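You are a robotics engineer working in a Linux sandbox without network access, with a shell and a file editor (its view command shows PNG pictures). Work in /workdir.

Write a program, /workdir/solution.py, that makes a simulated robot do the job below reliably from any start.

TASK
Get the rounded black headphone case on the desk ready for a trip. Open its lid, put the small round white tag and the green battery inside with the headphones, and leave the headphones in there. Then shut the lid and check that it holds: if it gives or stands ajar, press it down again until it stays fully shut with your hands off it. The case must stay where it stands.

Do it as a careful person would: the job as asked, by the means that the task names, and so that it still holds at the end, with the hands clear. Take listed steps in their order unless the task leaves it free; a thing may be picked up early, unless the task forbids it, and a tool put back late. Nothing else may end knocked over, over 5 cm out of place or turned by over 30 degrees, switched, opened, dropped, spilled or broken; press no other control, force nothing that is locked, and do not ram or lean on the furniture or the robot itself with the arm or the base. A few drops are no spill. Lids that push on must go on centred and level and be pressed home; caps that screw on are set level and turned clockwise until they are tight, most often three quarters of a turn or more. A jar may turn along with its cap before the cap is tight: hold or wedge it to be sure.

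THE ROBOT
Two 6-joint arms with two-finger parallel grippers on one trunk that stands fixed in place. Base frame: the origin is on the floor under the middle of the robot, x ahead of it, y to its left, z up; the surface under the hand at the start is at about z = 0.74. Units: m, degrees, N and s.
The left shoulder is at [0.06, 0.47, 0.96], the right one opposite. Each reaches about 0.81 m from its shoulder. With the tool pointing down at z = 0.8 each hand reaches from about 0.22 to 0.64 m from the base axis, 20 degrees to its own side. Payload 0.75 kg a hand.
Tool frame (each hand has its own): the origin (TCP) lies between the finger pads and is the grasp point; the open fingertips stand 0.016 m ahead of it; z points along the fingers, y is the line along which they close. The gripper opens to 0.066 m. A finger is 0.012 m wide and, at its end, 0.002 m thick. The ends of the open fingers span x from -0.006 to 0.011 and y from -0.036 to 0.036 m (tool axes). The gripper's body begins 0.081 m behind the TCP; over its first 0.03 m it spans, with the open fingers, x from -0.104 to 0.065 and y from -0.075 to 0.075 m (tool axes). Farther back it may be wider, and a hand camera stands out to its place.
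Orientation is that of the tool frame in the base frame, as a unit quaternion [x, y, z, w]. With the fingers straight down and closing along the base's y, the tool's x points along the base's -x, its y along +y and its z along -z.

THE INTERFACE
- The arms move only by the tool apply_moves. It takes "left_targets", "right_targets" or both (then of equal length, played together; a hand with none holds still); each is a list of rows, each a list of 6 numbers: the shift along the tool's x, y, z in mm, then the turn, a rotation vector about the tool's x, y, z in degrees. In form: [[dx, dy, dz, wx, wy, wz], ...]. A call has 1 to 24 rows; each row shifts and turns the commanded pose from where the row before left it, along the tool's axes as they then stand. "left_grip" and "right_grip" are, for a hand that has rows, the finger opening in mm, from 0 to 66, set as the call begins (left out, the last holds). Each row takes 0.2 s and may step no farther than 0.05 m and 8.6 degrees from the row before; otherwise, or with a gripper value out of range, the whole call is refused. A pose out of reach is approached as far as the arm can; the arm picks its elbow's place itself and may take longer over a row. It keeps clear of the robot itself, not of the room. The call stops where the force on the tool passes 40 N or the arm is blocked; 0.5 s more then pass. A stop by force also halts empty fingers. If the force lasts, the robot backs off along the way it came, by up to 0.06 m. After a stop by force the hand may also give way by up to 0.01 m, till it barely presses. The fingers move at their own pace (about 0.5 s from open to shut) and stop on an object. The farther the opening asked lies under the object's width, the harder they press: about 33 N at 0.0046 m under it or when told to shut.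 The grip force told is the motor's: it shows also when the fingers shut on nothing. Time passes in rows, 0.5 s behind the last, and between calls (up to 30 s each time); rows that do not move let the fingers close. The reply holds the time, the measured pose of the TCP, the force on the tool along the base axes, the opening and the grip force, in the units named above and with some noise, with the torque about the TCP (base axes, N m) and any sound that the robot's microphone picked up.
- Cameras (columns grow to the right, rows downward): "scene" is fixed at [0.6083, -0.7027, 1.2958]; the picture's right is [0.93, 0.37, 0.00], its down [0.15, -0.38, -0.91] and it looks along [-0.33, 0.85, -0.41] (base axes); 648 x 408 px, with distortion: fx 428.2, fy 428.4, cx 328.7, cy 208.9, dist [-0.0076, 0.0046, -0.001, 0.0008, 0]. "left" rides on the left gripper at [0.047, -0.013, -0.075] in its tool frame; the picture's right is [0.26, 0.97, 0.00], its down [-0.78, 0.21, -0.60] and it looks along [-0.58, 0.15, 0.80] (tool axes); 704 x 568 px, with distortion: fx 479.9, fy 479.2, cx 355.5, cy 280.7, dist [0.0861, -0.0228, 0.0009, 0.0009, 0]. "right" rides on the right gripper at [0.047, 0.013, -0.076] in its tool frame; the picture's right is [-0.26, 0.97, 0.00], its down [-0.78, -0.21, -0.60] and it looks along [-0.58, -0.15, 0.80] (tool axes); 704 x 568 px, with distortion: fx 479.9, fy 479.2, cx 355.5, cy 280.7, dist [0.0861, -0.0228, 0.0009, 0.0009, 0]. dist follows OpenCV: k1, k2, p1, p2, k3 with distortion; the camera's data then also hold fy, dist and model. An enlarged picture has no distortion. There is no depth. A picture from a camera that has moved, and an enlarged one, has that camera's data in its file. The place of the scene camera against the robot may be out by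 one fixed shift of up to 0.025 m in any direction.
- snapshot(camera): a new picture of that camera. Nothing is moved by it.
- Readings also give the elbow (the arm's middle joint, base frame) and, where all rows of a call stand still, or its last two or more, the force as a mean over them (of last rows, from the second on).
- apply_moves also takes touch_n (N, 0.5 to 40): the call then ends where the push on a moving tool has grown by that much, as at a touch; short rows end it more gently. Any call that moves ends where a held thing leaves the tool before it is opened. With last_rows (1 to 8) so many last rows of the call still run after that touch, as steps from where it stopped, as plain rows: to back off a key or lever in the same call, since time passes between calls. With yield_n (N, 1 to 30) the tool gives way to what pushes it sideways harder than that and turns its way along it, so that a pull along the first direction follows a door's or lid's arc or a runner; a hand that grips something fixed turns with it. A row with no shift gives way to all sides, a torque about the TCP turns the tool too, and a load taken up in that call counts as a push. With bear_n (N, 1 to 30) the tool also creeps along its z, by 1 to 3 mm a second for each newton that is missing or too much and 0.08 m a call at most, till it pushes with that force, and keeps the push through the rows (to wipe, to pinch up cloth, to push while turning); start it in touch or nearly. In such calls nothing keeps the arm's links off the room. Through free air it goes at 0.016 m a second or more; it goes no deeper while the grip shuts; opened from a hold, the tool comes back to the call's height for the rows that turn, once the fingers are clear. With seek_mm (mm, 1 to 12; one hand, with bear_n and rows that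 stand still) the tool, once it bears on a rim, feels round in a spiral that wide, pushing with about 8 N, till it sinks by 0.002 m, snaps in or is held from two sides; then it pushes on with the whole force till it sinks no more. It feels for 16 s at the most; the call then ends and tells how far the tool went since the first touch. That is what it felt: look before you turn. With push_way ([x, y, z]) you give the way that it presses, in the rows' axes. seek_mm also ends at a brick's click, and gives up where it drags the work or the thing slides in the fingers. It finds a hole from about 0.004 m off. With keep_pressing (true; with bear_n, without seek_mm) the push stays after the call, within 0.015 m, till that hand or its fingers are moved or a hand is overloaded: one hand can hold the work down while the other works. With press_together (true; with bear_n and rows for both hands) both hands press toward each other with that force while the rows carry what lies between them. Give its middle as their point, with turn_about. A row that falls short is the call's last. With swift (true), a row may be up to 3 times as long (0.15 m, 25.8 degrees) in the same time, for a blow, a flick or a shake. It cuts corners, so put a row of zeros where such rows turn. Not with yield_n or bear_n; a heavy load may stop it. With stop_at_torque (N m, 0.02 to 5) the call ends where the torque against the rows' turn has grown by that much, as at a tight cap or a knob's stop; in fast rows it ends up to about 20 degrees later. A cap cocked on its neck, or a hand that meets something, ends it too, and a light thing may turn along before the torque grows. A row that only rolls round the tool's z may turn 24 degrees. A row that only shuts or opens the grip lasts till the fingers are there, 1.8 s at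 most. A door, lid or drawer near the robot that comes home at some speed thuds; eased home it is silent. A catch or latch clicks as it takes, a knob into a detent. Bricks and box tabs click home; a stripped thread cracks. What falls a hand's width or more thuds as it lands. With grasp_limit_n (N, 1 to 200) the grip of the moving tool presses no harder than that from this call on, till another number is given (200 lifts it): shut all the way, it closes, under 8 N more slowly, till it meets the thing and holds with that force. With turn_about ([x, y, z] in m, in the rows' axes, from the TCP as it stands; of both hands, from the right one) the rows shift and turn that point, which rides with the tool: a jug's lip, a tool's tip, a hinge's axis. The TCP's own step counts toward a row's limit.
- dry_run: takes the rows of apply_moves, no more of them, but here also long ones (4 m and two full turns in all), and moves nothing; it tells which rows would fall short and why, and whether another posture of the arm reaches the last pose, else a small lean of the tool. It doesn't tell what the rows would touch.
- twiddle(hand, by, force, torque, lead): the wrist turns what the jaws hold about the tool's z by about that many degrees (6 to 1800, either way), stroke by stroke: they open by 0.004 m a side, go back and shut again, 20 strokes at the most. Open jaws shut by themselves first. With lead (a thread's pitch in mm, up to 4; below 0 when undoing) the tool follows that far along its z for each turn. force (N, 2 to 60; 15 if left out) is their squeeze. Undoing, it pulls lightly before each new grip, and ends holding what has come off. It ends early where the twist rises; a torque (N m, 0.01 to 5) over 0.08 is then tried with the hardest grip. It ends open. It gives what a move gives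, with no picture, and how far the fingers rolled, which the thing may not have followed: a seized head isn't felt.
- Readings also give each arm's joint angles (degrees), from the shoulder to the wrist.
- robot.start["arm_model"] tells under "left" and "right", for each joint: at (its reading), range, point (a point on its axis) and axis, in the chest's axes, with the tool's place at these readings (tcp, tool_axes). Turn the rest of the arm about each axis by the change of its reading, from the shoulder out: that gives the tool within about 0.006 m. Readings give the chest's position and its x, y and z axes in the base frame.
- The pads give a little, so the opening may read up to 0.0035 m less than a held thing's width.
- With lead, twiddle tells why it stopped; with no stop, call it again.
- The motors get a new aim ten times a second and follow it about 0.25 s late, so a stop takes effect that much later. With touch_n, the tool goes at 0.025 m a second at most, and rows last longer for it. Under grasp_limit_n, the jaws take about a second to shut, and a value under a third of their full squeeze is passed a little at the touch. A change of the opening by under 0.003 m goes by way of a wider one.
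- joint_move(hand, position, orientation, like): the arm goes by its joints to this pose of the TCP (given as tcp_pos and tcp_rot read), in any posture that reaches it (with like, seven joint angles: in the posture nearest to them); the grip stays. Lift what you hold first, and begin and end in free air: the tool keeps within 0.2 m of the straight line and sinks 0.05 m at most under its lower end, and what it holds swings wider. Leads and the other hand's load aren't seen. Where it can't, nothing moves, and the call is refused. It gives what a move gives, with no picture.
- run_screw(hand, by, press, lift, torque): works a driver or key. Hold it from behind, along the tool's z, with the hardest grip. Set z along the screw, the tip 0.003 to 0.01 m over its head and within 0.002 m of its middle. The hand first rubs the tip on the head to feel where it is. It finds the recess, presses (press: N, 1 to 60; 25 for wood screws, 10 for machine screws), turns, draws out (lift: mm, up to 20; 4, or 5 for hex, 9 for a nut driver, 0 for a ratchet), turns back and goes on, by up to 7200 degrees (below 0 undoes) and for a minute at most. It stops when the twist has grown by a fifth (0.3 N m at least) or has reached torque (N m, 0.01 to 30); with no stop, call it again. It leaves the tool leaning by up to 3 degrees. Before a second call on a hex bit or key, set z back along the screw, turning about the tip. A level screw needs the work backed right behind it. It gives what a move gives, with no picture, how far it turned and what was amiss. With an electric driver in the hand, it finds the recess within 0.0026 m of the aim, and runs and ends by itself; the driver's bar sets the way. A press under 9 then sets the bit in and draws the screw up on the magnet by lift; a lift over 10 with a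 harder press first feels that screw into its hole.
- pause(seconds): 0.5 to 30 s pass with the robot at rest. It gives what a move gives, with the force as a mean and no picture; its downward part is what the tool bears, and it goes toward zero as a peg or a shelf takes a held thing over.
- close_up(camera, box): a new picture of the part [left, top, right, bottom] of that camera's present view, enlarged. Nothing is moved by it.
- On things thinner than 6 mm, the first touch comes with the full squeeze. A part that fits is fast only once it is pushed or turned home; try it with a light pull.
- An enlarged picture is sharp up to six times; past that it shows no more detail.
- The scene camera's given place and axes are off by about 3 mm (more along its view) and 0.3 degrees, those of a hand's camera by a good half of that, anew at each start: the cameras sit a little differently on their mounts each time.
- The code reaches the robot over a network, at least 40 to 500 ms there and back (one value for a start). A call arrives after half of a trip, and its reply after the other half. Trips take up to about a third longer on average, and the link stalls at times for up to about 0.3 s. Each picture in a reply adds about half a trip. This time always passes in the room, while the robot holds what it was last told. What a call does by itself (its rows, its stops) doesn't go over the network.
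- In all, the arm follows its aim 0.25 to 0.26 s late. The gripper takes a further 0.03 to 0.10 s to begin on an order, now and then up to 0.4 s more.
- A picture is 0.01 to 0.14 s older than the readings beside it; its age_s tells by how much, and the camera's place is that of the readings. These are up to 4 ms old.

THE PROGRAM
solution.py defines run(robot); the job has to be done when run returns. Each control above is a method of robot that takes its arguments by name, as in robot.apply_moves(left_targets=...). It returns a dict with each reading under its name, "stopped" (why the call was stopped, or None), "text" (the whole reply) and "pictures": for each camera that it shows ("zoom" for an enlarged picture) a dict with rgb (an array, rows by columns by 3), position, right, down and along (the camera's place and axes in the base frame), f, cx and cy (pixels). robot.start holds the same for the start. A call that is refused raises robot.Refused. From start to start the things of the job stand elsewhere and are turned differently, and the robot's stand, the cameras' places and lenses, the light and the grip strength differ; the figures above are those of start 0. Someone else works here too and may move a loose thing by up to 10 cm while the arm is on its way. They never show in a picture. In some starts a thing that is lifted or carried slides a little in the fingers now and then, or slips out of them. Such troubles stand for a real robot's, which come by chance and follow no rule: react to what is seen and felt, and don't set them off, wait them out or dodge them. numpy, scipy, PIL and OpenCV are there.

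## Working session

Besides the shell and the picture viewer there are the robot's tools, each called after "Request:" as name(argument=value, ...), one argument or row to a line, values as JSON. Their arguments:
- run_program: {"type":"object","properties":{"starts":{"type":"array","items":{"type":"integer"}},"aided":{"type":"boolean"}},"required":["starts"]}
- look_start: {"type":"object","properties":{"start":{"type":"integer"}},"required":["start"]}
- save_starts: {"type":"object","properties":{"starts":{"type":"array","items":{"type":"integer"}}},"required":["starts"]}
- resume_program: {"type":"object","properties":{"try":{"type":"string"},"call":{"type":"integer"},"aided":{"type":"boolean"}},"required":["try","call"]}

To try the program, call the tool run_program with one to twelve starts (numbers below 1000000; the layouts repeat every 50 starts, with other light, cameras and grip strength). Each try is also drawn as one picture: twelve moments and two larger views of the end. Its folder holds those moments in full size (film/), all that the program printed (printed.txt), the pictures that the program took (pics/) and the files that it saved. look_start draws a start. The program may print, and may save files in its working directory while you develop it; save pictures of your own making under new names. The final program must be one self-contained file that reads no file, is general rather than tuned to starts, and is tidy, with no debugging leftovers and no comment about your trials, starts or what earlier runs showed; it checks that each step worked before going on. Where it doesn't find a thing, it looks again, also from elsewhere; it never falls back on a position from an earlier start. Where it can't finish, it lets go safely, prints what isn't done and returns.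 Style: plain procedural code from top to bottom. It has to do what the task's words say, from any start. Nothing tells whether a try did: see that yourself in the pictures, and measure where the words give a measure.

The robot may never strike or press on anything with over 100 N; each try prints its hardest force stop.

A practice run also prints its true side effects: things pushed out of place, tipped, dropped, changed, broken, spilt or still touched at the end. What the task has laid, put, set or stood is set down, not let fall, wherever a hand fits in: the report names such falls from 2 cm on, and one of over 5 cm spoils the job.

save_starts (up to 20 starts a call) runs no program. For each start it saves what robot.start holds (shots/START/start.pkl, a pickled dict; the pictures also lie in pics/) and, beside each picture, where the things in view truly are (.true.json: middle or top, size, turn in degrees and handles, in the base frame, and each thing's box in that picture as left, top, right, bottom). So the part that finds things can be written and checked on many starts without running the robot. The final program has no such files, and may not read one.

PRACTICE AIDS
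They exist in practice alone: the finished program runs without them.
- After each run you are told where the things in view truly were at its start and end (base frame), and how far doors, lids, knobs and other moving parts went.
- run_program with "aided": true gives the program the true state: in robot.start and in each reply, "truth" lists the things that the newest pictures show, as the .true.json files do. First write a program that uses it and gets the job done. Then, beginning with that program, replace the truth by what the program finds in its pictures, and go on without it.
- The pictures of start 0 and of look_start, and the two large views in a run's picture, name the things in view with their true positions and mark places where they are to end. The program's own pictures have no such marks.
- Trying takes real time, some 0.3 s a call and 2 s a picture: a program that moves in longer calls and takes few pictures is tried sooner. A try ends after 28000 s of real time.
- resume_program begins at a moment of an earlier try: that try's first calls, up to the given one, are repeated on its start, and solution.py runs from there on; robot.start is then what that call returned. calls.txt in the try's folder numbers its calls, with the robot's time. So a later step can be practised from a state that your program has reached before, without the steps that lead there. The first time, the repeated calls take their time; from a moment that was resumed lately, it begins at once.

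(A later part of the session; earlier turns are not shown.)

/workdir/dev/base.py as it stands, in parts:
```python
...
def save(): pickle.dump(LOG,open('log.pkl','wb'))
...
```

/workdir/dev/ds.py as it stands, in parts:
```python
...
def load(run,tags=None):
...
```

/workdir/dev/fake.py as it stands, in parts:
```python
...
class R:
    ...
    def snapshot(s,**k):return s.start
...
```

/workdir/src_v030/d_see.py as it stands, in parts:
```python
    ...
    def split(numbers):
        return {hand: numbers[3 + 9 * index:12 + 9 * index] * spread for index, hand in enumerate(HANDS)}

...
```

```bash
cd /workdir; cat src/a_head.py src/b_room.py src/c_move.py
```

```text
"""Pack the headphone case: open it, put the tag and the battery in, shut it and check it.

Lengths are in metres and angles in degrees. A pose is a 4 x 4 matrix in the base frame.
The case's frame lies on the desk under its middle, with the hinge at +y and the tab at -y.
"""
from itertools import product

import cv2
import numpy as np
from scipy.ndimage import map_coordinates
from scipy.optimize import least_squares
from scipy.spatial.transform import Rotation

# The robot. Joint angles are those of the six joints that move.
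HANDS = ("left", "right")
SIDE = {"left": 1, "right": -1}
MIRROR = {"left": np.array([-1, 1, 1, -1, 1, -1]), "right": np.ones(6)}
JOINT_LOW = np.array([-170, -98, 8, -168, -99, -168])
JOINT_HIGH = np.array([170, 67, 170, 168, 120, 168])
LAG_AHEAD = np.array([0.15, 0.25, 0.6, 0.25, 0.3, 0.2])
LAG_BEHIND = np.array([-0.15, -1.45, -0.45, -0.3, -0.4, -0.2])
WRIST_REACH = 0.596
WRIST_TO_TCP = 0.1997
FINGERTIP = np.array([0.003, 0, 0.016])
OPEN = 66
CAMERA_SPREAD = np.array([0.0012, 0.0012, 0.0012, 0.25, 0.25, 0.25])  # of a calibrated camera's pose

# The desk and the case.
DESK = 0.74
HALF_SIZE = np.array([0.0823, 0.1071])
CORNER = 0.0455
SEAM = 0.046
HEIGHT = 0.0908
ROUNDING = np.array([0.0217, 0.0245])
HINGE = np.array([0, 0.108, SEAM])
TAB_HALF_WIDTH = 0.0135
TAB_END = -0.1227
TAB_HEIGHT = 0.0513
FLOOR = 0.004
LID_STOP = 115
POCKET = np.array([0, 0.025, FLOOR])  # the free floor inside the headband

# The things to pack: length, width and height as they lie.
SIZES = {"tag": (0.027, 0.027, 0.005), "battery": (0.05, 0.014, 0.014)}
CLEAR_OF_ALL = 36  # a finger opening (mm) in which neither of them can stay wedged
LOW_PASS = 0.012  # the least room around a thing that is carried; it goes low, in case it slips
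ABOVE = np.array([0, 0, 0.06])  # from where a thing is set down to where it is clear of the rim
OVER = np.array([0, 0, 0.035])  # and to where it is clear of the headphones
EASY = 6.5  # the highest cost of a carry that still counts as easy

# What is known so far; run() fills these.
ARMS = {}
CASE = {}
THINGS = {}


class Unfinished(Exception):
    """A step could not be done; the message says why."""


# ---------------------------------------------------------------- geometry

def turn(vector):
    """The matrix of a rotation vector."""
    return cv2.Rodrigues(np.radians(np.asarray(vector, float)))[0]


def turn_vector(matrix):
    return Rotation.from_matrix(matrix).as_rotvec(degrees=True)


def pose(place=(0, 0, 0), axes=np.eye(3)):
    result = np.eye(4)
    result[:3, :3], result[:3, 3] = axes, place
    return result


def transform(frame, points):
    return np.asarray(points) @ frame[:3, :3].T + frame[:3, 3]


def unit(vectors):
    return vectors / (np.linalg.norm(vectors, axis=-1, keepdims=True) + 1e-12)


def shifted(frame, shift):
    return pose(frame[:3, 3] + shift, frame[:3, :3])


def pointing(heading, pitch, roll=0):
    """Tool axes for a compass heading and a downward pitch; at roll 0 the camera is below."""
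    return turn((0, 0, heading)) @ turn((0, 90 + pitch, 0)) @ turn((0, 0, roll))


def tip_pose(place, axes):
    """The tool's pose that puts the middle of the fingertips at this place."""
    return pose(place - axes @ FINGERTIP, axes)


def case_frame(place=None):
    x, y, yaw = CASE["place"] if place is None else place
    return pose((x, y, DESK), turn((0, 0, yaw)))


def lid_frame(angle):
    """Takes points of the shut lid to where they are at this opening, in the case's frame."""
    axes = turn((-angle, 0, 0))
    return pose(HINGE - axes @ HINGE, axes)


# ---------------------------------------------------------------- kinematics

def shoulder(hand):
    return np.array([0.06, 0.47 * SIDE[hand], 0.96])


def bearing(hand, place):
    """The compass heading from a shoulder to a place."""
    x, y = (place - shoulder(hand))[:2]
    return np.degrees(np.arctan2(y, x))


def arm_shape(hand, joints):
    """The elbow's place and the tool's pose."""
    q = joints * MIRROR[hand]
    upper = turn((0, 0, q[0])) @ turn((0, q[1], 0))
    elbow = shoulder(hand) + upper @ (0.06, 0, 0.3)
    fore = upper @ turn((0, q[2] - 90, 0))
    axes = fore @ turn((q[3], 0, 0)) @ turn((0, q[4], 0)) @ turn((q[5], 0, 0)) @ turn((0, 90, 0))
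    return elbow, pose(elbow + 0.3 * fore[:, 0] + WRIST_TO_TCP * axes[:, 2], axes)


def tool_pose(hand, joints):
    return arm_shape(hand, joints)[1]


def joints_for(hand, tool):
    """Joint angles for a tool pose with the wrist bent downward, or None if there are none."""
    wrist = tool[:3, 3] - WRIST_TO_TCP * tool[:3, 2] - shoulder(hand)
    span, upper, bend = np.linalg.norm(wrist), np.hypot(0.06, 0.3), np.arctan2(0.06, 0.3)
    if not 0.15 < span < WRIST_REACH:
        return None
    at_elbow = np.arccos((span ** 2 - upper ** 2 - 0.09) / (0.6 * upper))
    at_shoulder = np.arccos((span ** 2 + upper ** 2 - 0.09) / (2 * span * upper))
    q = np.degrees([np.arctan2(wrist[1], wrist[0]),
                    np.arccos(wrist[2] / span) - at_shoulder - bend, at_elbow + bend])
    bent = (turn((0, 0, q[0])) @ turn((0, q[1] + q[2] - 90, 0))).T @ tool[:3, :3] @ turn((0, -90, 0))
    q = np.r_[q, np.degrees([np.arctan2(bent[1, 0], -bent[2, 0]), np.arccos(np.clip(bent[0, 0], -1, 1)),
                             np.arctan2(bent[0, 1], bent[0, 2])])] * MIRROR[hand]
    return q if np.all((q > JOINT_LOW) & (q < JOINT_HIGH)) and q[4] > 10 else None


def strain(joints):
    """How awkward a posture is: a low shoulder, a stretched elbow, a straight wrist or much twist."""
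    return (max(joints[1] - 62, 0) / 10 + max(60 - joints[2], 0) / 25 + max(28 - joints[4], 0) / 15
            + (abs(joints[3]) + abs(joints[5])) / 250 + max(np.abs(joints[3:]).max() - 145, 0) / 15)


def joints_now(hand):
    return ARMS[hand]["read"] + ARMS[hand]["offset"]


def tool_now(hand):
    return tool_pose(hand, joints_now(hand))


def poses_between(first, last, step, turn_step):
    """Evenly spaced poses after the first, up to the last."""
    shift = last[:3, 3] - first[:3, 3]
    swing = turn_vector(first[:3, :3].T @ last[:3, :3])
    count = int(max(np.linalg.norm(shift) / step, np.linalg.norm(swing) / turn_step)) + 1
    return [pose(first[:3, 3] + share * shift, first[:3, :3] @ turn(share * swing))
            for share in np.arange(1, count + 1) / count]


def joints_between(first, last, step):
    count = int(np.max(np.abs(last - first) / (step * np.array([1, 1, 1, 2, 2, 2.5])))) + 1
    return list(np.linspace(first, last, count + 1)[1:])


# ---------------------------------------------------------------- free space

def finger_points(opening):
    """Points on the fingers' edges in the tool frame, at this opening (mm)."""
    back = np.array([0, 0.007, 0.014, 0.022, 0.03, 0.04, 0.05, 0.065, 0.08])
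    inner = np.full_like(back, opening / 2000)
    return np.vstack([np.c_[x, sign * y, FINGERTIP[2] - back] for x, y, sign in product(
        (-0.002 - 0.21 * back, 0.008 + 0.2 * back), (inner, inner + 0.002 + 0.45 * back), (-1, 1))])


def body_points():
    """Points on the gripper's rail, cameras and motor in the tool frame."""
    rail = product((-0.03, 0.035), np.linspace(-0.075, 0.075, 7), (-0.081, -0.111))
    cameras = product((-0.104, -0.07, 0.065), (-0.03, 0, 0.03), (-0.078, -0.111))
    back = product((-0.12, -0.04, 0.04), (-0.035, 0.035), (-0.15,))
    return np.array([*rail, *cameras, *back])


def box_distance(points, low, high):
    beyond = np.maximum(np.subtract(low, points), np.subtract(points, high))
    return np.linalg.norm(np.maximum(beyond, 0), axis=1) + np.minimum(beyond.max(axis=1), 0)


def beyond_outline(points):
    """How far points in the case's frame lie outside its outline as seen from above."""
    return box_distance(points[:, :2], CORNER - HALF_SIZE, HALF_SIZE - CORNER) - CORNER


def block_distance(sideways, upward):
    """Distance from an upright block, given the distances from its side and from its top."""
    return box_distance(np.c_[sideways, upward], (-1, -1), (0, 0))


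def shell_distance(points, upward):
    """Distance from one half of the case, taken as solid: the lid (1) or the base (-1)."""
    rise = (points[:, 2] - SEAM) * upward
    return np.maximum(block_distance(beyond_outline(points) + 0.02, rise - SEAM + 0.02) - 0.02, -rise)


def filling_distance(points):
    """Distance from the open base's wall, the headband and the ear cups."""
    x, y, z = points.T
    to_band = 0.042 - np.hypot(x, np.maximum(y - POCKET[1], 0))
    to_cups = np.hypot(np.abs(x) - 0.03, np.maximum(y + 0.038, 0)) - 0.029
    return np.min([block_distance(-beyond_outline(points) - 0.006, z - SEAM),
                   block_distance(to_band, z - 0.029), block_distance(to_cups, z - 0.037)], axis=0)


def room_distance(points):
    """Distance from the case, from what stands around it on the desk and from the robot's stand."""
    local = transform(np.linalg.inv(case_frame()), points)
    base = np.maximum(shell_distance(local, -1), filling_distance(local))
    lid = shell_distance(transform(np.linalg.inv(lid_frame(CASE["lid"])), local), 1)
    around = points - np.r_[CASE["place"][:2], DESK]
    monitor = 0.15 - around[:, 0]
    laptop = np.maximum(box_distance(around, (-0.22, 0.27, -1), (1, 1, 0.125)),
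                        np.minimum((around - (0.05, 0, 0.02)) @ (0.42, 0, 0.91), around[:, 2] - 0.05))
    mouse = box_distance(around, (-0.2, -1, -1), (1, -0.37, 0.06))
    stand = box_distance(points, (-1, -1, -1), (0.185, 1, 0.84))
    return np.min([base, lid, monitor, laptop, mouse, stand], axis=0)


def arm_room(hand, joints):
    """The least room around the forearm and the gripper's body."""
    elbow, tool = arm_shape(hand, joints)
    body = transform(tool, body_points())
    forearm = np.linspace(tool[:3, 3] - WRIST_TO_TCP * tool[:3, 2], elbow, 6)
    room = np.minimum(room_distance(np.vstack([forearm, body])), np.r_[forearm[:, 2], body[:, 2]] - DESK)
    return min(room[:6].min() - 0.045, room[6:].min())


def clearance(hand, joints):
    """The least room around the whole arm, with its fingers and what they hold."""
    arm = ARMS[hand]
    fingers = transform(tool_pose(hand, joints), np.vstack([finger_points(arm["opening"]), *arm["load"]]))
    return min(arm_room(hand, joints), room_distance(fingers).min(), fingers[:, 2].min() - DESK)


# ---------------------------------------------------------------- moving

def take_readings(reply):
    for hand in HANDS:
        ARMS[hand]["read"] = np.delete(np.array(reply[hand + "_joint angles"], float), 2)
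        ARMS[hand]["gap"] = reply[hand + "_finger_gap"]


def send(robot, hand, aims, **options):
    """Command these joint angles, one row each. Returns whether the call ran to its end."""
    arm = ARMS[hand]
    rows, last = [], tool_pose(hand, arm["aim"])
    for aim in aims:
        for following in poses_between(last, tool_pose(hand, aim), 0.048, 8.4):
            step = np.linalg.inv(last) @ following
            rows.append([float(value) for value in (*step[:3, 3] * 1000, *turn_vector(step[:3, :3]))])
            last = following
    for first in range(0, len(rows), 24):
        reply = robot.apply_moves(**{hand + "_targets": rows[first:first + 24]}, **options)
        take_readings(reply)
        if reply["stopped"]:
            arm["aim"] = arm["read"]
            return False
    arm["aim"] = aims[-1]
    return True


def drive(robot, hand, path):
    """Follow true joint angles, aiming beyond them by what each joint's friction holds back."""
    arm = ARMS[hand]
    last, lag, aims = joints_now(hand), arm["aim"] - arm["read"], []
    for joints in path:
        lag = np.clip(lag + 4 * (joints - last), LAG_BEHIND + arm["bias"], LAG_AHEAD + arm["bias"])
        aims.append(joints - arm["offset"] + lag)
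        last = joints
    return send(robot, hand, aims)


def settle(robot, hand, goal, tolerance=0.001):
    """Nudge the joints until the tool rests at the goal, as far as a few nudges get it."""
    arm, joints = ARMS[hand], joints_for(hand, goal)
    for _ in range(5):
        if joints is None or np.linalg.norm(tool_now(hand)[:3, 3] - goal[:3, 3]) < tolerance:
            return
        error, lag = joints - joints_now(hand), arm["aim"] - arm["read"] - arm["bias"]
        lag = np.where(error > 0.12, np.maximum(lag, 0.5 * LAG_AHEAD), lag)
        lag = np.where(error < -0.12, np.minimum(lag, 0.7 * LAG_BEHIND), lag)
        if not send(robot, hand, [arm["read"] + error + arm["bias"] + np.clip(lag, -3, 2)] * 2):
            return


def glide(robot, hand, goals, step=0.012):
    """Move the tool along straight lines through these poses, as far as they are in reach, one step per row."""
    path, last = [], tool_now(hand)
    for goal in goals:
        path += [joints_for(hand, between) for between in poses_between(last, goal, step, 400 * step)]
        last = goal
    path = [joints for joints in path if joints is not None]
    return bool(path) and drive(robot, hand, path)


def withdraw(robot, hand, distance):
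    """Draw the fingers back along their length."""
    glide(robot, hand, [tool_now(hand) @ pose((0, 0, -distance))], step=0.008)


def ease_off(robot, hand):
    """Take half of the push off a tool that bears on something."""
    send(robot, hand, [(ARMS[hand]["aim"] + ARMS[hand]["read"]) / 2])


def grip(robot, hand, opening):
    """Set the finger opening (mm) and return the gap that results."""
    ARMS[hand].update(opening=opening, load=[])
    for _ in range(3):
        if send(robot, hand, [ARMS[hand]["aim"]] * 3, **{hand + "_grip": opening}):
            break
    return ARMS[hand]["gap"]


def rest_joints(hand):
    return joints_for(hand, pose((0.26, 0.31 * SIDE[hand], 1.06), pointing(0, 90)))


def raised(hand, joints, height):
    """A posture above the given one and a little nearer to the shoulder."""
    tool = tool_pose(hand, joints)
    inward = unit(np.r_[(shoulder(hand) - tool[:3, 3])[:2], 0])
    for retreat in (0.2, 0.6, 1.0):
        result = joints_for(hand, shifted(tool, height * (retreat * inward + (0, 0, 1))))
        if result is not None:
            return result
    return joints


def route(hand, start, goal, step):
    """Joint angles that lead from one posture to another through free space, or None."""
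    needed = min(LOW_PASS if ARMS[hand]["load"] else 0.025, *(clearance(hand, end) - 0.003 for end in (start, goal)))
    detours = [[]]
    for height in (0.015, 0.04, 0.09, 0.16):
        up, down = raised(hand, start, height), raised(hand, goal, height)
        detours += [[up], [down], [up, down]]
    detours += [[rest_joints(hand)], [up, rest_joints(hand), down]]
    for detour in detours:
        stops = [start, *detour, goal]
        path = [joints for first, last in zip(stops, stops[1:]) for joints in joints_between(first, last, step)]
        if all(clearance(hand, joints) >= needed for joints in path):
            return path
    return None


def travel(robot, hand, *goals, step=3.5):
    """Go through these postures in free space. Returns whether the arm got to the last one."""
    path = [joints_now(hand)]
    for goal in goals:
        leg = None if goal is None else route(hand, path[-1], goal, step)
        if leg is None:
            return False
        path += leg
    if np.abs(path - path[0]).max() < 2:
        return True
    if not drive(robot, hand, path[1:]):
        return False
    miss = path[-1] - joints_now(hand)
    ARMS[hand]["bias"] = np.clip(ARMS[hand]["bias"] + 0.3 * np.clip(miss, -1, 1), -2, 2)
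    return np.abs(miss).max() < 5


def rest(robot, hand):
    if np.abs(joints_now(hand) - rest_joints(hand)).max() > 8:
        travel(robot, hand, rest_joints(hand))


def make_way(robot, hand):
    """Send the other hand to its resting place, unless it has work in its fingers."""
    other = HANDS[1 - HANDS.index(hand)]
    if ARMS[other]["opening"] == OPEN:
        rest(robot, other)
```

```bash
cd /workdir; cat src/g_things.py src/h_run.py
```

```text
# ---------------------------------------------------------------- seeing the tag and the battery

def coloured_patches(view, name):
    """Outlines of the patches that have a thing's colour, and whether each is wholly in view."""
    red, green, blue = np.moveaxis(cv2.GaussianBlur(view["rgb"], (0, 0), 0.8).astype(float), 2, 0)
    if name == "battery":
        mask = (green > 1.2 * red + 6) & (green > 1.1 * blue + 6)
        masks = [cv2.morphologyEx(np.uint8(mask), cv2.MORPH_CLOSE, np.ones((gap, gap), np.uint8))
                 for gap in (5, 35)]  # highlights and lettering break up the green
    else:
        masks = [np.uint8((blue > level) & (blue > 0.62 * red)) for level in (80, 105, 130, 160, 190, 220)]
    for mask in masks:
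        for outline in cv2.findContours(mask, cv2.RETR_LIST, cv2.CHAIN_APPROX_NONE)[0]:
            if not 40 < cv2.contourArea(outline) < 40000:
                continue
            patch = cv2.fillPoly(np.zeros_like(mask), [outline], 1)
            if mask[patch > 0].mean() < 0.7:
                continue
            border = cv2.dilate(patch, np.ones((9, 9), np.uint8)) > cv2.dilate(patch, np.ones((5, 5), np.uint8))
            inner, outer = np.median(blue[patch > 0]), np.percentile(blue[border], 70)
            if name == "battery" or inner - outer > (35 if inner > 160 else inner / 2):
                yield outline[:, 0], view["free"][border].mean() > 0.95


def spot_thing(view, name):
    """The patch that best has the thing's size: its place, its heading and whether it is in the case."""
    length, width, height = SIZES[name]
    to_case = np.linalg.inv(case_frame())
    best, least = None, 1
    for outline, whole in coloured_patches(view, name):
        at_rim = transform(to_case, on_level(view, outline, SEAM))
        inside = CASE["lid"] > 60 and beyond_outline(at_rim).max() < -0.003
        points = on_level(view, outline, height / 2 + 0.012 * inside)
        hull = cv2.convexHull(np.float32(1000 * points[:, :2]))
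        corners = cv2.boxPoints(cv2.minAreaRect(hull)).astype(float) / 1000
        across, along = sorted([corners[1] - corners[0], corners[2] - corners[1]], key=np.linalg.norm)
        long, wide = np.linalg.norm(along), np.linalg.norm(across)
        place = np.r_[corners.mean(axis=0), DESK + height / 2]
        ray = place - camera_pose(view)[:3, 3]
        smear = height / 2 * np.linalg.norm(ray[:2]) / abs(ray[2])  # a slanting view stretches the outline
        if name == "battery":
            misfit = max(abs(long - 0.048 - smear) / (0.01 + smear), abs(wide - 0.015 - smear) / (0.006 + smear))
        else:
            filling = cv2.contourArea(np.float32(points[:, :2])) / (long * wide + 1e-9)
            misfit = max(abs(long - 0.027 - smear) / (0.005 + smear), abs(wide - 0.027) / 0.005,
                         abs(filling - 0.78) / 0.1)
        expected = name in THINGS and np.linalg.norm((place - THINGS[name]["place"])[:2]) < 0.03
        if inside and expected and width / 2 < wide and 0.015 < long < length + 0.012:
            misfit = min(misfit, 0.9)
        elif not whole:
            continue
        x, y = place[:2] - CASE["place"][:2]
        if misfit < least and -0.33 < x < 0.14 and -0.38 < y < 0.33:
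            least = misfit
            best = {"place": place, "heading": np.degrees(np.arctan2(along[1], along[0])), "inside": inside}
    return best


def note_things(view):
    """Note what the view shows of the things that are not packed yet. Returns their names."""
    seen = {name: spot_thing(view, name) for name in SIZES if not THINGS.get(name, {}).get("inside")}
    THINGS.update({name: thing for name, thing in seen.items() if thing})
    return [name for name, thing in seen.items() if thing]


def locate(robot, name):
    """Look for a thing, first where it was last known to be and then all over. Returns whether it was seen."""
    first_look = THINGS[name]["place"][:2] - CASE["place"][:2] if name in THINGS else (-0.16, 0.02)
    spots = [(0, 0.02), (-0.14, 0.02), (-0.11, 0.17), (-0.14, -0.13), (0, -0.2), (-0.13, -0.28),
             (-0.23, 0.1), (-0.23, -0.08), (0, 0.19), (0.08, -0.2)]
    spots = [first_look] + sorted(spots, key=lambda spot: np.linalg.norm(np.subtract(spot, first_look)))
    for standing in ((-0.08, 0, 0.32), (-0.19, 0, 0.24)):
        for x, y in spots:
            hands = sorted(HANDS, key=lambda hand: -SIDE[hand] * (y + CASE["place"][1] - 0.03))
            for hand in hands[:1 if standing[2] > 0.3 else 2]:
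                view = view_from(robot, hand, np.add((x, y, 0), standing), (x + 0.015, y, 0))
                if view and name in note_things(view):
                    return True
    THINGS.pop(name, None)
    return False


# ---------------------------------------------------------------- planning to pick and to place

def thing_points(name):
    """Points on a thing's upper and lower edges, in the base frame."""
    length, width, height = SIZES[name]
    angles = np.radians(np.arange(0, 360, 30))
    points = [(length / 2 * np.cos(a), width / 2 * np.sin(a), z) for a in angles for z in (-height / 2, height / 2)]
    return transform(pose(THINGS[name]["place"], turn((0, 0, THINGS[name]["heading"]))), points)


def grasp_pose(name, axes):
    """The tool's pose with the thing between the pads and the lowest fingertip on the desk."""
    pad = FINGERTIP - (0.004 * np.clip(2 * axes[2, 0], -1, 1), 0, SIZES[name][2] / 2)
    tool = pose(THINGS[name]["place"] - axes @ pad, axes)
    return shifted(tool, (0, 0, DESK - transform(tool, finger_points(grasp_opening(name)))[:, 2].min()))


def grasp_opening(name):
    return round(1000 * SIZES[name][1]) + 18


def backed(tool, distance):
    """The pose so far short of a grasp, a little to the camera's side to keep the thing in view."""
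    return tool @ pose((0.2 * distance, 0, -distance))


def grasp_cost(hand, name, tool):
    """How awkward, how cramped and how often missed a grasp is; infinite where the hand does not get there."""
    low, high = joints_for(hand, tool), joints_for(hand, backed(tool, 0.065))
    if low is None or high is None or np.abs(high - low).max() > 40:
        return np.inf
    fingers = transform(tool, finger_points(grasp_opening(name)))
    room = min(room_distance(fingers).min() + 0.007, arm_room(hand, low), clearance(hand, high))
    crowded = any(np.linalg.norm(fingers[:, None] - thing_points(other), axis=2).min() < 0.007
                  for other, thing in THINGS.items() if other != name and not thing["inside"])
    misses = sum(np.allclose(tool[:3, 3], missed[:3, 3], atol=0.02) and np.allclose(tool, missed, atol=0.3)
                 for missed in ARMS[hand]["missed"])
    cost = strain(low) + 4 * crowded + 2 * max(misses - 1, 0) + 100 * max(0.025 - room, 0)
    return cost if room > 0.011 else np.inf


def grasps(hand, name):
    """For each slant of the fingers, the best way to take the thing from the desk, as (cost, tool pose)."""
    if name == "tag":
        headings, leans = range(0, 360, 15), (0,)
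    else:
        headings, leans = THINGS[name]["heading"] + np.array([0, 180]), (0, -9, 9)
    result = []
    for tilt, lean in product(range(-48, 49, 12), leans):
        tools = [grasp_pose(name, pointing(heading, 90 - tilt) @ turn((lean, 0, 0))) for heading in headings]
        costs = [grasp_cost(hand, name, tool) + (tilt / 36) ** 2 + abs(lean) / 9 for tool in tools]
        result.append((min(costs), tools[np.argmin(costs)]))
    return sorted(result, key=lambda option: option[0])


def release(hand, name, grasp, spots):
    """The best way to set a thing down at one of the spots, as (cost, tool pose), or None."""
    held = transform(np.linalg.inv(grasp), thing_points(name))
    parts = np.vstack([held, finger_points(1000 * SIZES[name][1] + 7)])
    packed = [thing["place"][:2] for thing in THINGS.values() if thing["inside"]]
    options = []
    for spot, swing, tilt in product(spots, range(0, 360, 15), (0, 10, 20, 30)):
        way = np.radians(bearing(hand, spot))
        axes = turn((tilt * np.sin(way), -tilt * np.cos(way), 0)) @ turn((0, 0, swing)) @ grasp[:3, :3]
        tool = pose(spot - axes @ held.mean(axis=0), axes)
        if np.linalg.norm(tool[:3, 3] - WRIST_TO_TCP * axes[:, 2] - shoulder(hand)) > WRIST_REACH:
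            continue
        on_other = any(np.linalg.norm(spot[:2] - place) < 0.04 for place in packed)
        rise = spot[2] + 0.001 + 0.005 * on_other - transform(tool, parts)[:, 2].min()
        joints = joints_for(hand, shifted(tool, (0, 0, rise)))
        fall = rise - SIZES[name][2] / 2
        if joints is not None and fall < 0.013:
            options.append((strain(joints) + 120 * fall + tilt / 40, shifted(tool, (0, 0, rise)), joints))
    best = None
    for cost, tool, joints in sorted(options, key=lambda option: option[0]):
        if best and cost > best[0]:
            break
        room = room_distance(transform(tool, parts)).min()
        cost += max(0.012 - room, 0) * 250
        if room > 0.002 and (not best or cost < best[0]) and arm_room(hand, joints) > 0.015:
            above = joints_for(hand, shifted(tool, ABOVE))
            if above is not None and np.abs(above - joints).max() < 45 and arm_room(hand, above) > 0.015:
                best = cost, tool
    return best


def plan_carry(name, spots, limit):
    """The best (hand, grasp, release) within a cost limit that takes a thing to one of these spots, or None."""
    best = None
    for hand in HANDS:
        for cost, grasp in grasps(hand, name):
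            setting = release(hand, name, grasp, spots) if cost + 0.5 < limit else None
            if setting and cost + setting[0] < limit:
                limit, best = cost + setting[0], (hand, grasp, setting[1])
    return best


def plan_packing(name, limit):
    shifts = [(0, 0), (0.01, 0.012), (0.016, 0), (0, 0.016), (0.013, -0.012), (0.02, 0.016)]
    return plan_carry(name, transform(case_frame(), [POCKET + (x, y, 0) for x, y in shifts]), limit)


def plan_passing(name):
    """A carry to a free spot in front of the case, near the middle where both hands reach."""
    spots = [np.array([CASE["place"][0] - 0.185, y, DESK]) for y in (0, -0.04, 0.04, -0.08, 0.08, -0.12)]
    spots = [spot for spot in spots if all(np.linalg.norm(thing["place"] - spot) > 0.065 for thing in THINGS.values())]
    return plan_carry(name, spots[:2], np.inf)


def packable(name):
    """Whether a hand could easily take the thing straight into the case once the lid is open."""
    lid, CASE["lid"] = CASE["lid"], LID_STOP
    plan = plan_packing(name, EASY)
    CASE["lid"] = lid
    return plan is not None


# ---------------------------------------------------------------- picking and placing

def follow_thing(robot, name, hand, grasp):
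    """The grasp corrected by a new look at the thing; None if the thing is gone or lies too differently."""
    before = THINGS[name]
    if name not in note_things(take_view(robot, hand)):
        return None
    after = THINGS[name]
    swing = 0 if name == "tag" else (after["heading"] - before["heading"] + 90) % 180 - 90
    if np.linalg.norm(after["place"] - before["place"]) > 0.008 or abs(swing) > 10:
        return None
    grasp = pose(after["place"], turn((0, 0, swing))) @ pose(-before["place"]) @ grasp
    return None if joints_for(hand, grasp) is None else grasp


def pick(robot, name, hand, grasp):
    """Grip a thing on the desk, looking at it again on the way down. Returns whether the hand has it."""
    hover = backed(grasp, 0.065)
    make_way(robot, hand)
    if not travel(robot, hand, joints_for(hand, hover)):
        return False
    grip(robot, hand, grasp_opening(name))
    for distance in (0.065, 0.015):
        glide(robot, hand, [backed(grasp, distance)])
        settle(robot, hand, backed(grasp, distance), 0.0015)
        grasp = follow_thing(robot, name, hand, grasp)
        if grasp is None:
            glide(robot, hand, [hover])
            return False
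    short = grasp @ pose((0.002, 0, 0))  # the fingertips skid on a little as they meet the desk
    glide(robot, hand, [shifted(short, (0, 0, -0.004))], step=0.005)
    ease_off(robot, hand)
    if abs(grip(robot, hand, 0) - SIZES[name][1]) > 0.005:
        grip(robot, hand, grasp_opening(name))
        glide(robot, hand, [hover])
        return False
    ARMS[hand].update(load=[transform(np.linalg.inv(grasp), thing_points(name))], taken_at=grasp)
    return True


def holds(robot, hand):
    """Whether the fingers still have their load between them."""
    send(robot, hand, [ARMS[hand]["aim"]] * 2)
    return len(ARMS[hand]["load"]) > 0 and ARMS[hand]["gap"] > 0.0015


def lifted(hand, grasp):
    """Where to lift a thing to: upward and away from the desk's edge, or else back the way the hand came."""
    inward = np.clip(CASE["place"][0] - 0.19 - grasp[0, 3], 0, 0.03)
    for tool in (shifted(grasp, (inward, 0, 0.065)), shifted(grasp, (0, 0, 0.065))):
        joints = joints_for(hand, tool)
        if joints is not None and np.abs(joints - joints_now(hand)).max() < 40 and clearance(hand, joints) > 0.015:
            return tool
    return backed(grasp, 0.065)


def end_on(hand, joints, setting):
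    """This posture with the wrist rolled so that the battery points at the desk's edge and would not roll off."""
    postures = [np.r_[joints[:5], roll] for roll in range(-160, 161, 10)]
    return max((posture for posture in postures if clearance(hand, posture) > LOW_PASS), default=joints,
               key=lambda posture: setting[1, 1] * tool_pose(hand, posture)[1, 1])


def take_across(robot, hand, name, setting):
    """Lift a thing and take it to just over its setting; into the case it goes low and square across the near wall."""
    start = lifted(hand, ARMS[hand]["taken_at"])
    into_case = beyond_outline(transform(np.linalg.inv(case_frame()), [setting[:3, 3]]))[0] < 0
    way = [shifted(setting, ABOVE - (back, 0, 0)) for back in ((0.13, 0.05) if into_case else (0,))]
    stops = [joints_for(hand, stop) for stop in (start, *way, shifted(setting, OVER))]
    stops = [joints if name == "tag" else end_on(hand, joints, setting)
             for joints in stops if joints is not None and clearance(hand, joints) > LOW_PASS]
    if glide(robot, hand, [start], step=0.009) and travel(robot, hand, *stops[:-2]):
        travel(robot, hand, *stops[-2:], step=7)


def lower_onto(robot, hand, setting):
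    """Lower the load to its setting. Returns whether the tool got down there."""
    near = shifted(setting, (0, 0, 0.02))
    if not travel(robot, hand, joints_for(hand, shifted(setting, OVER))):
        return False
    glide(robot, hand, [near])
    settle(robot, hand, near, 0.002)
    glide(robot, hand, [shifted(setting, (0, 0, -0.002))], step=0.005)
    return tool_now(hand)[2, 3] < near[2, 3] - 0.003


def set_down(robot, hand, setting):
    """Bring the load to this pose of the tool and let go of it there, unless the way is barred or it is lost."""
    if not any(holds(robot, hand) and lower_onto(robot, hand, setting) for _ in range(4)):
        return
    opening = round(1000 * ARMS[hand]["gap"]) + 9
    grip(robot, hand, opening)
    if opening < CLEAR_OF_ALL - 3:
        glide(robot, hand, [shifted(setting, (0, 0, 0.005))], step=0.005)
        grip(robot, hand, CLEAR_OF_ALL)
    glide(robot, hand, [shifted(setting, OVER), shifted(setting, ABOVE)])


def let_go(robot, hand):
    """Open the fingers, after putting back what they may still hold."""
    if holds(robot, hand):
        set_down(robot, hand, ARMS[hand]["taken_at"])
    grip(robot, hand, OPEN)


def carry(robot, name, plan):
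    """Move a thing as planned and look where it is then. Returns whether it was seen again."""
    hand, grasp, setting = plan
    if pick(robot, name, hand, grasp):
        take_across(robot, hand, name, setting)
        set_down(robot, hand, setting)
        THINGS[name]["place"] = np.r_[transform(tool_now(hand), FINGERTIP)[:2], DESK + SIZES[name][2] / 2]
    else:
        ARMS[hand]["missed"].append(grasp)
    let_go(robot, hand)
    return locate(robot, name)


def bring_near(robot, name):
    """While the lid is shut, move a thing away from where the open lid would bar the way to it."""
    for _ in range(5):
        if not (name in THINGS or locate(robot, name)) or packable(name):
            return
        plan = plan_passing(name)
        if not (carry(robot, name, plan) if plan else locate(robot, name)):
            return


def pack(robot, name):
    """Put a thing into the open case, until it is seen to lie in there."""
    for attempt in range(12):
        if not (name in THINGS or locate(robot, name)):
            raise Unfinished(f"the {name} was not found")
        if THINGS[name]["inside"]:
            return
        limit = EASY + attempt
        plan = plan_packing(name, limit) or plan_passing(name)
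        if plan:
            carry(robot, name, plan)
        elif locate(robot, name) and not (THINGS[name]["inside"] or plan_packing(name, limit) or plan_passing(name)):
            lower_lid(robot)  # the open lid bars the way to it
            measure_case(robot, HANDS, [0])
            bring_near(robot, name)
            open_lid(robot)
    raise Unfinished(f"the {name} could not be put into the case")


# ---------------------------------------------------------------- the job

def begin(robot):
    for hand in HANDS:
        ARMS[hand] = {"offset": np.zeros(6), "mount": np.zeros(3), "bias": np.zeros(6),
                      "opening": OPEN, "load": [], "missed": []}
    take_readings(robot.start)
    for hand in HANDS:
        ARMS[hand]["aim"] = ARMS[hand]["read"]
    CASE["lid"] = 0


def run(robot):
    undone = ["open the lid", "pack the tag", "pack the battery", "shut the lid"]
    begin(robot)
    try:
        find_case(robot)
        for view in calibrate(robot):
            note_things(view)
        for name in SIZES:
            bring_near(robot, name)
        open_lid(robot)
        undone.remove("open the lid")
        for name in SIZES:
            pack(robot, name)
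            undone.remove("pack the " + name)
        shut_lid(robot)
        undone.remove("shut the lid")
    except (Unfinished, robot.Refused) as reason:
        print("Stopped:", reason)
    if "place" in CASE:
        for hand in HANDS:
            let_go(robot, hand)
            rest(robot, hand)
    print("Not done: " + ", ".join(undone) if undone else "The tag and the battery are packed and the lid is shut.")
```

View /workdir/runs/031_start39/film.png

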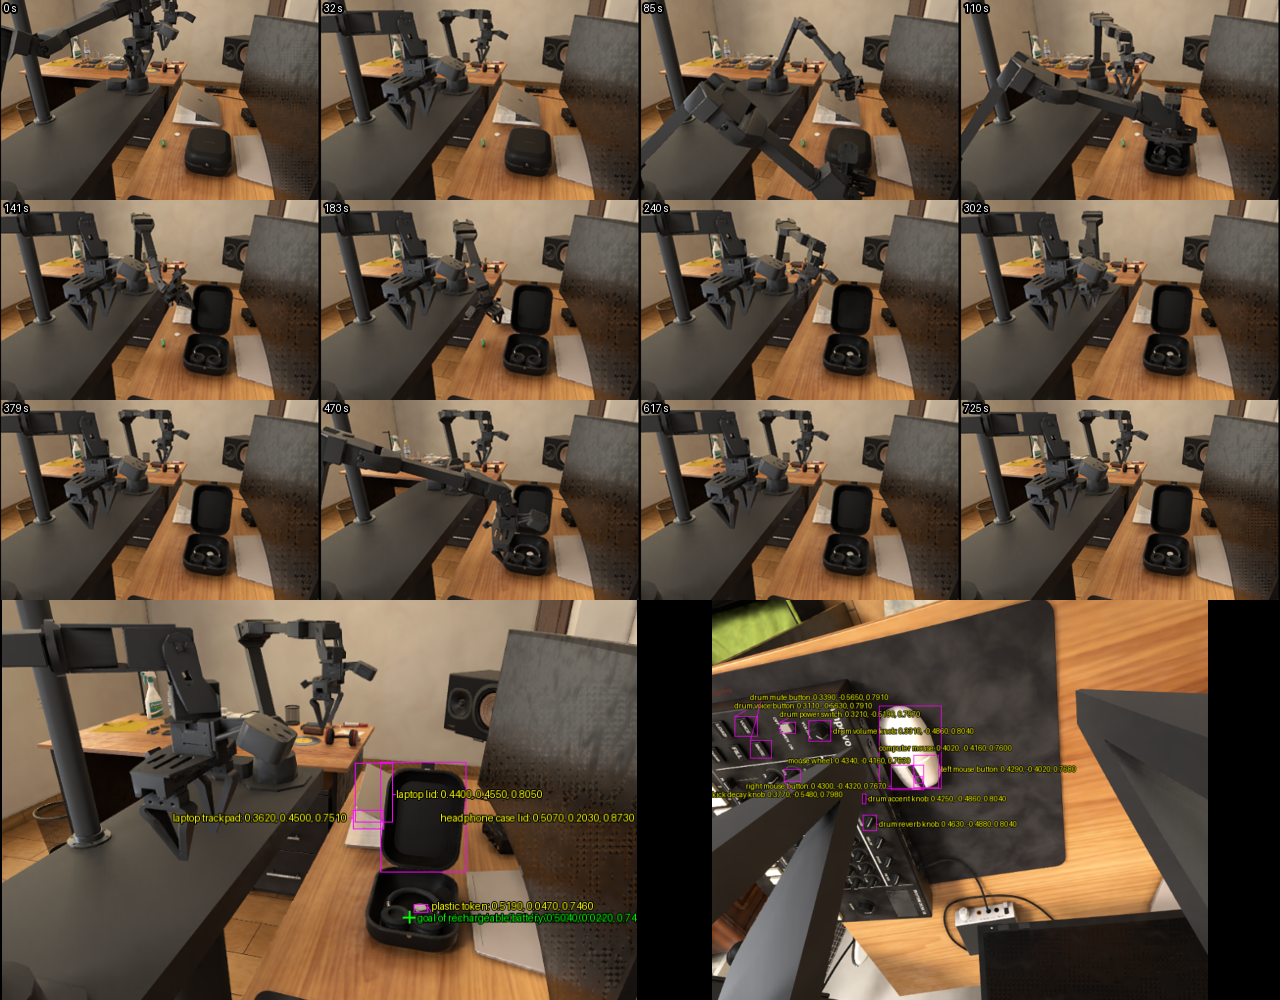

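```bash
cd /workdir/runs/031_start39; awk 'NR>=95 && NR<=160' calls.txt | cut -c1-220; ls pics | head -100 | tr '\n' ' '
```

```text
95 204.2 s apply_moves
96 210.1 s apply_moves
97 213.7 s apply_moves
98 214.8 s apply_moves
99 215.2 s snapshot
100 222.2 s apply_moves
101 223.9 s apply_moves
102 225.0 s apply_moves
103 226.0 s apply_moves
104 226.4 s snapshot
105 227.7 s apply_moves
106 229.0 s apply_moves
107 230.7 s apply_moves
108 234.8 s apply_moves
109 235.9 s apply_moves
110 236.3 s snapshot
111 238.7 s apply_moves
112 239.7 s apply_moves
113 240.1 s snapshot
114 243.3 s apply_moves
115 244.4 s apply_moves
116 244.8 s snapshot
117 247.1 s apply_moves
118 248.2 s apply_moves
119 248.6 s snapshot
120 251.4 s apply_moves
121 254.7 s apply_moves
122 255.7 s apply_moves
123 256.1 s snapshot
124 258.1 s apply_moves
125 259.2 s apply_moves
126 259.6 s snapshot
127 263.0 s apply_moves
128 268.4 s apply_moves
129 269.6 s apply_moves
130 269.9 s snapshot
131 275.5 s apply_moves
132 276.5 s apply_moves
133 276.9 s snapshot
134 279.5 s apply_moves
135 283.7 s apply_moves
136 284.8 s apply_moves
137 285.2 s snapshot
138 289.0 s apply_moves
139 290.1 s apply_moves
140 290.4 s snapshot
141 293.5 s apply_moves
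142 294.5 s apply_moves
143 294.9 s snapshot
144 298.5 s apply_moves
145 301.6 s apply_moves
146 302.7 s apply_moves
147 303.1 s snapshot
148 306.5 s apply_moves
149 310.9 s apply_moves
150 311.9 s apply_moves
151 312.3 s snapshot
152 316.9 s apply_moves
153 320.1 s apply_moves
154 321.2 s apply_moves
155 321.6 s snapshot
156 325.0 s apply_moves
157 329.0 s apply_moves
158 330.1 s apply_moves
159 330.4 s snapshot
160 334.7 s apply_moves
000_left.json 000_left.png 000_right.json 000_right.png 000_scene.json 000_scene.png 005_right.json 005_right.png 009_right.json 009_right.png 012_right.json 012_right.png 016_right.json 016_right.png 019_right.json 019_right.png 024_left.json 024_left.png 028_left.json 028_left.png 032_left.json 032_left.png 036_left.json 036_left.png 039_left.json 039_left.png 046_left.json 046_left.png 066_left.json 066_left.png 085_left.json 085_left.png 092_left.json 092_left.png 098_left.json 098_left.png 122_left.json 122_left.png 128_left.json 128_left.png 135_left.json 135_left.png 138_left.json 138_left.png 142_left.json 142_left.png 145_left.json 145_left.png 150_right.json 150_right.png 153_right.json 153_right.png 158_left.json 158_left.png 161_left.json 161_left.png 166_right.json 166_right.png 169_right.json 169_right.png 172_right.json 172_right.png 177_left.json 177_left.png 181_right.json 181_right.png 186_left.json 186_left.png 190_right.json 190_right.png 195_left.json 195_left.png 199_right.json 199_right.png 204_left.json 204_left.png 208_right.json 208_right.png 211_right.json 211_right.png 216_left.json 216_left.png 220_right.json 220_right.png 225_left.json 225_left.png 228_left.json 228_left.png 232_right.json 232_right.png 237_left.json 237_left.png 241_right.json 241_right.png 245_left.json 245_left.png 250_right.json 250_right.png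 254_left.json 254_left.png 
```

```bash
cd /workdir/runs/031_start39; head -5 calls.txt; awk 'NR>=70 && NR<=112' calls.txt | tr '\n' ';'; cd pics; for f in 085_left 092_left 098_left 122_left 128_left 135_left; do python3 -c "
import json;d=json.load(open('$f.json'));print('$f',{k:d[k] for k in d if k in('position','time_s','along')})"; done; python3 -c "
from PIL import Image
fs='085_left 092_left 098_left 122_left 128_left 135_left'.split()
m=Image.new('RGB',(3*528,2*426))
for i,f in enumerate(fs): m.paste(Image.open(f+'.png').resize((528,426)),((i%3)*528,(i//3)*426))
m.save('/tmp/m.png')"
```

```text
1 4.3 s apply_moves
2 7.1 s apply_moves
3 8.2 s apply_moves
4 8.5 s snapshot
5 11.2 s apply_moves
70 166.3 s apply_moves;71 167.4 s apply_moves;72 168.5 s apply_moves;73 168.8 s snapshot;74 171.2 s apply_moves;75 172.5 s apply_moves;76 173.7 s apply_moves;77 174.8 s apply_moves;78 175.2 s snapshot;79 177.2 s apply_moves;80 178.3 s apply_moves;81 180.0 s apply_moves;82 182.5 s apply_moves;83 185.8 s apply_moves;84 187.7 s apply_moves;85 189.0 s apply_moves;86 190.3 s apply_moves;87 191.6 s apply_moves;88 192.8 s apply_moves;89 194.1 s apply_moves;90 195.4 s apply_moves;91 197.3 s apply_moves;92 199.0 s apply_moves;93 201.1 s apply_moves;94 202.4 s apply_moves;95 204.2 s apply_moves;96 210.1 s apply_moves;97 213.7 s apply_moves;98 214.8 s apply_moves;99 215.2 s snapshot;100 222.2 s apply_moves;101 223.9 s apply_moves;102 225.0 s apply_moves;103 226.0 s apply_moves;104 226.4 s snapshot;105 227.7 s apply_moves;106 229.0 s apply_moves;107 230.7 s apply_moves;108 234.8 s apply_moves;109 235.9 s apply_moves;110 236.3 s snapshot;111 238.7 s apply_moves;112 239.7 s apply_moves;085_left {'position': [0.2593, 0.0585, 1.0659], 'along': [0.6941, -0.161, -0.7017]}
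092_left {'position': [0.35, 0.1627, 0.9085], 'along': [-0.0575, -0.2148, -0.9749]}
098_left {'position': [0.3585, 0.1715, 0.8579], 'along': [-0.0634, -0.2122, -0.9752]}
122_left {'position': [0.4017, 0.0895, 1.0601], 'along': [0.4114, -0.1546, -0.8982]}
128_left {'position': [0.2762, 0.1521, 0.8792], 'along': [0.3459, -0.6732, -0.6536]}
135_left {'position': [0.2319, 0.0802, 1.0519], 'along': [0.3415, -0.0484, -0.9387]}
```

View /tmp/m.png

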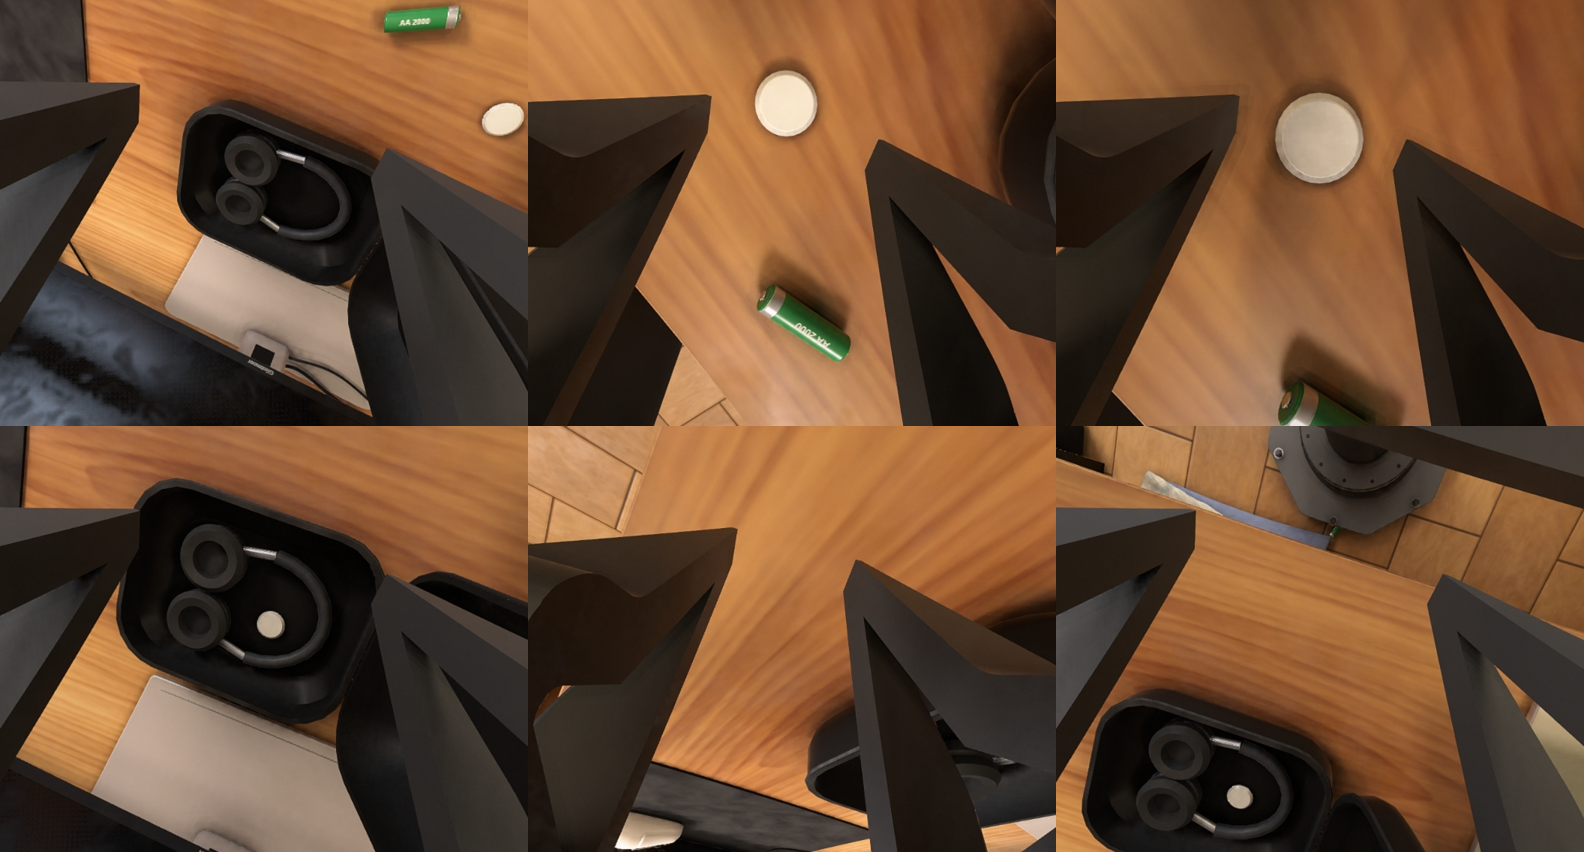

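```bash
cd /workdir; cat > solution.py <<'EOF'
def run(robot):
    r = robot.snapshot(camera="scene")
    for t in r.get("truth", []):
        s = str(t)
        if 'batter' in s or 'token' in s: print(s[:300])
    print(r.get("time_s"), robot.start.get("left_tcp_pos"), robot.start.get("text","")[:600])
EOF
ls runs/031_start39/film
```

```text
00_0s.png
01_32s.png
02_85s.png
03_110s.png
04_141s.png
05_183s.png
06_240s.png
07_302s.png
08_379s.png
09_470s.png
10_617s.png
11_725s.png
```

Request:
resume_program(
  try="031_start39",
  call=99,
  aided=true,
)

```text
start 39: the program ran to its end; ended at 211 s after 1 calls; force stops 0; side effects: none; picture: runs/032_start39/film.png
truly, at the start (base frame, m): headphone case lid middle [0.511, 0.019, 0.816], turned to -0.0 degrees (shut 0.0, open 115.0); plastic token middle [0.362, 0.169, 0.742], turned 149.0 degrees; rechargeable battery middle [0.315, 0.077, 0.747], turned 20.0 degrees; headphone case middle [0.51, 0.02, 0.763], turned 0.0 degrees; laptop lid middle [0.44, 0.455, 0.805], turned to 24.4 degrees (shut 0.0, open 130.0); curved monitor middle [0.715, 0.079, 1.043], turned to 0.0 degrees (shut -3.0, open 14.0)
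truly, at the end (base frame, m): headphone case lid middle [0.508, 0.205, 0.873], turned to 115.0 degrees (shut 0.0, open 115.0); plastic token middle [0.518, 0.049, 0.746], turned 103.0 degrees; headphone case top [0.505, 0.024, 0.744], turned -1.0 degrees; rechargeable battery middle [0.315, 0.077, 0.747], turned 20.0 degrees; headphone case middle [0.505, 0.024, 0.763], turned -1.0 degrees; travel headphones middle [0.506, 0.03, 0.758], turned -1.0 degrees; curved monitor middle [0.715, 0.079, 1.043], turned to 0.0 degrees (shut -3.0, open 14.0); drum volume knob middle [0.331, -0.486, 0.804], turned to 180.0 degrees (shut 0.0, open 270.0); drum power switch middle [0.321, -0.519, 0.797], slid to 0.0 (shut 0.0, open 0.016); left mouse button middle [0.429, -0.402, 0.768], slid to -0.0 (shut 0.0, open 0.001); drum accent knob middle [0.425, -0.486, 0.804], turned to 90.0 degrees (shut 0.0, open 270.0); computer mouse middle [0.402, -0.416, 0.76], turned -89.0 degrees; monitor stand middle [0.733, 0.082, 0.925], turned -89.0 degrees; mouse wheel middle [0.434, -0.416, 0.763], turned to -0.0 degrees (shut 0.0, open 360.0); right mouse button middle [0.43, -0.432, 0.767], slid to -0.0 (shut 0.0, open 0.001); drum voice button middle [0.311, -0.563, 0.791], slid to -0.0 (shut 0.0, open 0.002)
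truly, parts that move: headphone case lid turns from 0 (shut) to 115 (open) degrees: -0 at the start, -0 to 115 on the way, 115 at the end; laptop lid turns from 0 (shut) to 130 (open) degrees: 24.4 at the start, 24.4 to 24.4 on the way, 24.4 at the end; curved monitor turns from -3 (shut) to 14 (open) degrees: 0 at the start, 0 to 0 on the way, 0 at the end; laptop trackpad slides from 0 (shut) to 1 (open) mm: -0 at the start, -0 to -0 on the way, -0 at the end; laptop enter key slides from 0 (shut) to 1 (open) mm: -0 at the start, -0 to -0 on the way, -0 at the end; left mouse button slides from 0 (shut) to 1 (open) mm: -0 at the start, -0 to -0 on the way, -0 at the end; mouse wheel turns from 0 (shut) to 360 (open) degrees: -0 at the start, -0 to -0 on the way, -0 at the end; right mouse button slides from 0 (shut) to 1 (open) mm: -0 at the start, -0 to -0 on the way, -0 at the end
{'name': 'plastic token', 'centre': [0.518, 0.049, 0.746], 'size': [0.027, 0.027, 0.005], 'yaw': 103.0, 'tilt': 0, 'foot_top_z': [0.744, 0.749]}
{'name': 'rechargeable battery', 'centre': [0.315, 0.077, 0.747], 'size': [0.014, 0.05, 0.014], 'yaw': 20.0, 'tilt': 0, 'foot_top_z': [0.74, 0.754]}
None [0.4316, 0.0745, 0.9768] taken
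```

```bash
cd /workdir; cat > solution.py <<'EOF'
def run(robot):
    print(robot.start.get("text","")[:900])
    for i in range(3):
        r = robot.snapshot(camera="scene")
        for t in r.get("truth", []):
            s = str(t)
            if 'batter' in s: print(s[:300])
EOF
```

```text
(no output)
```

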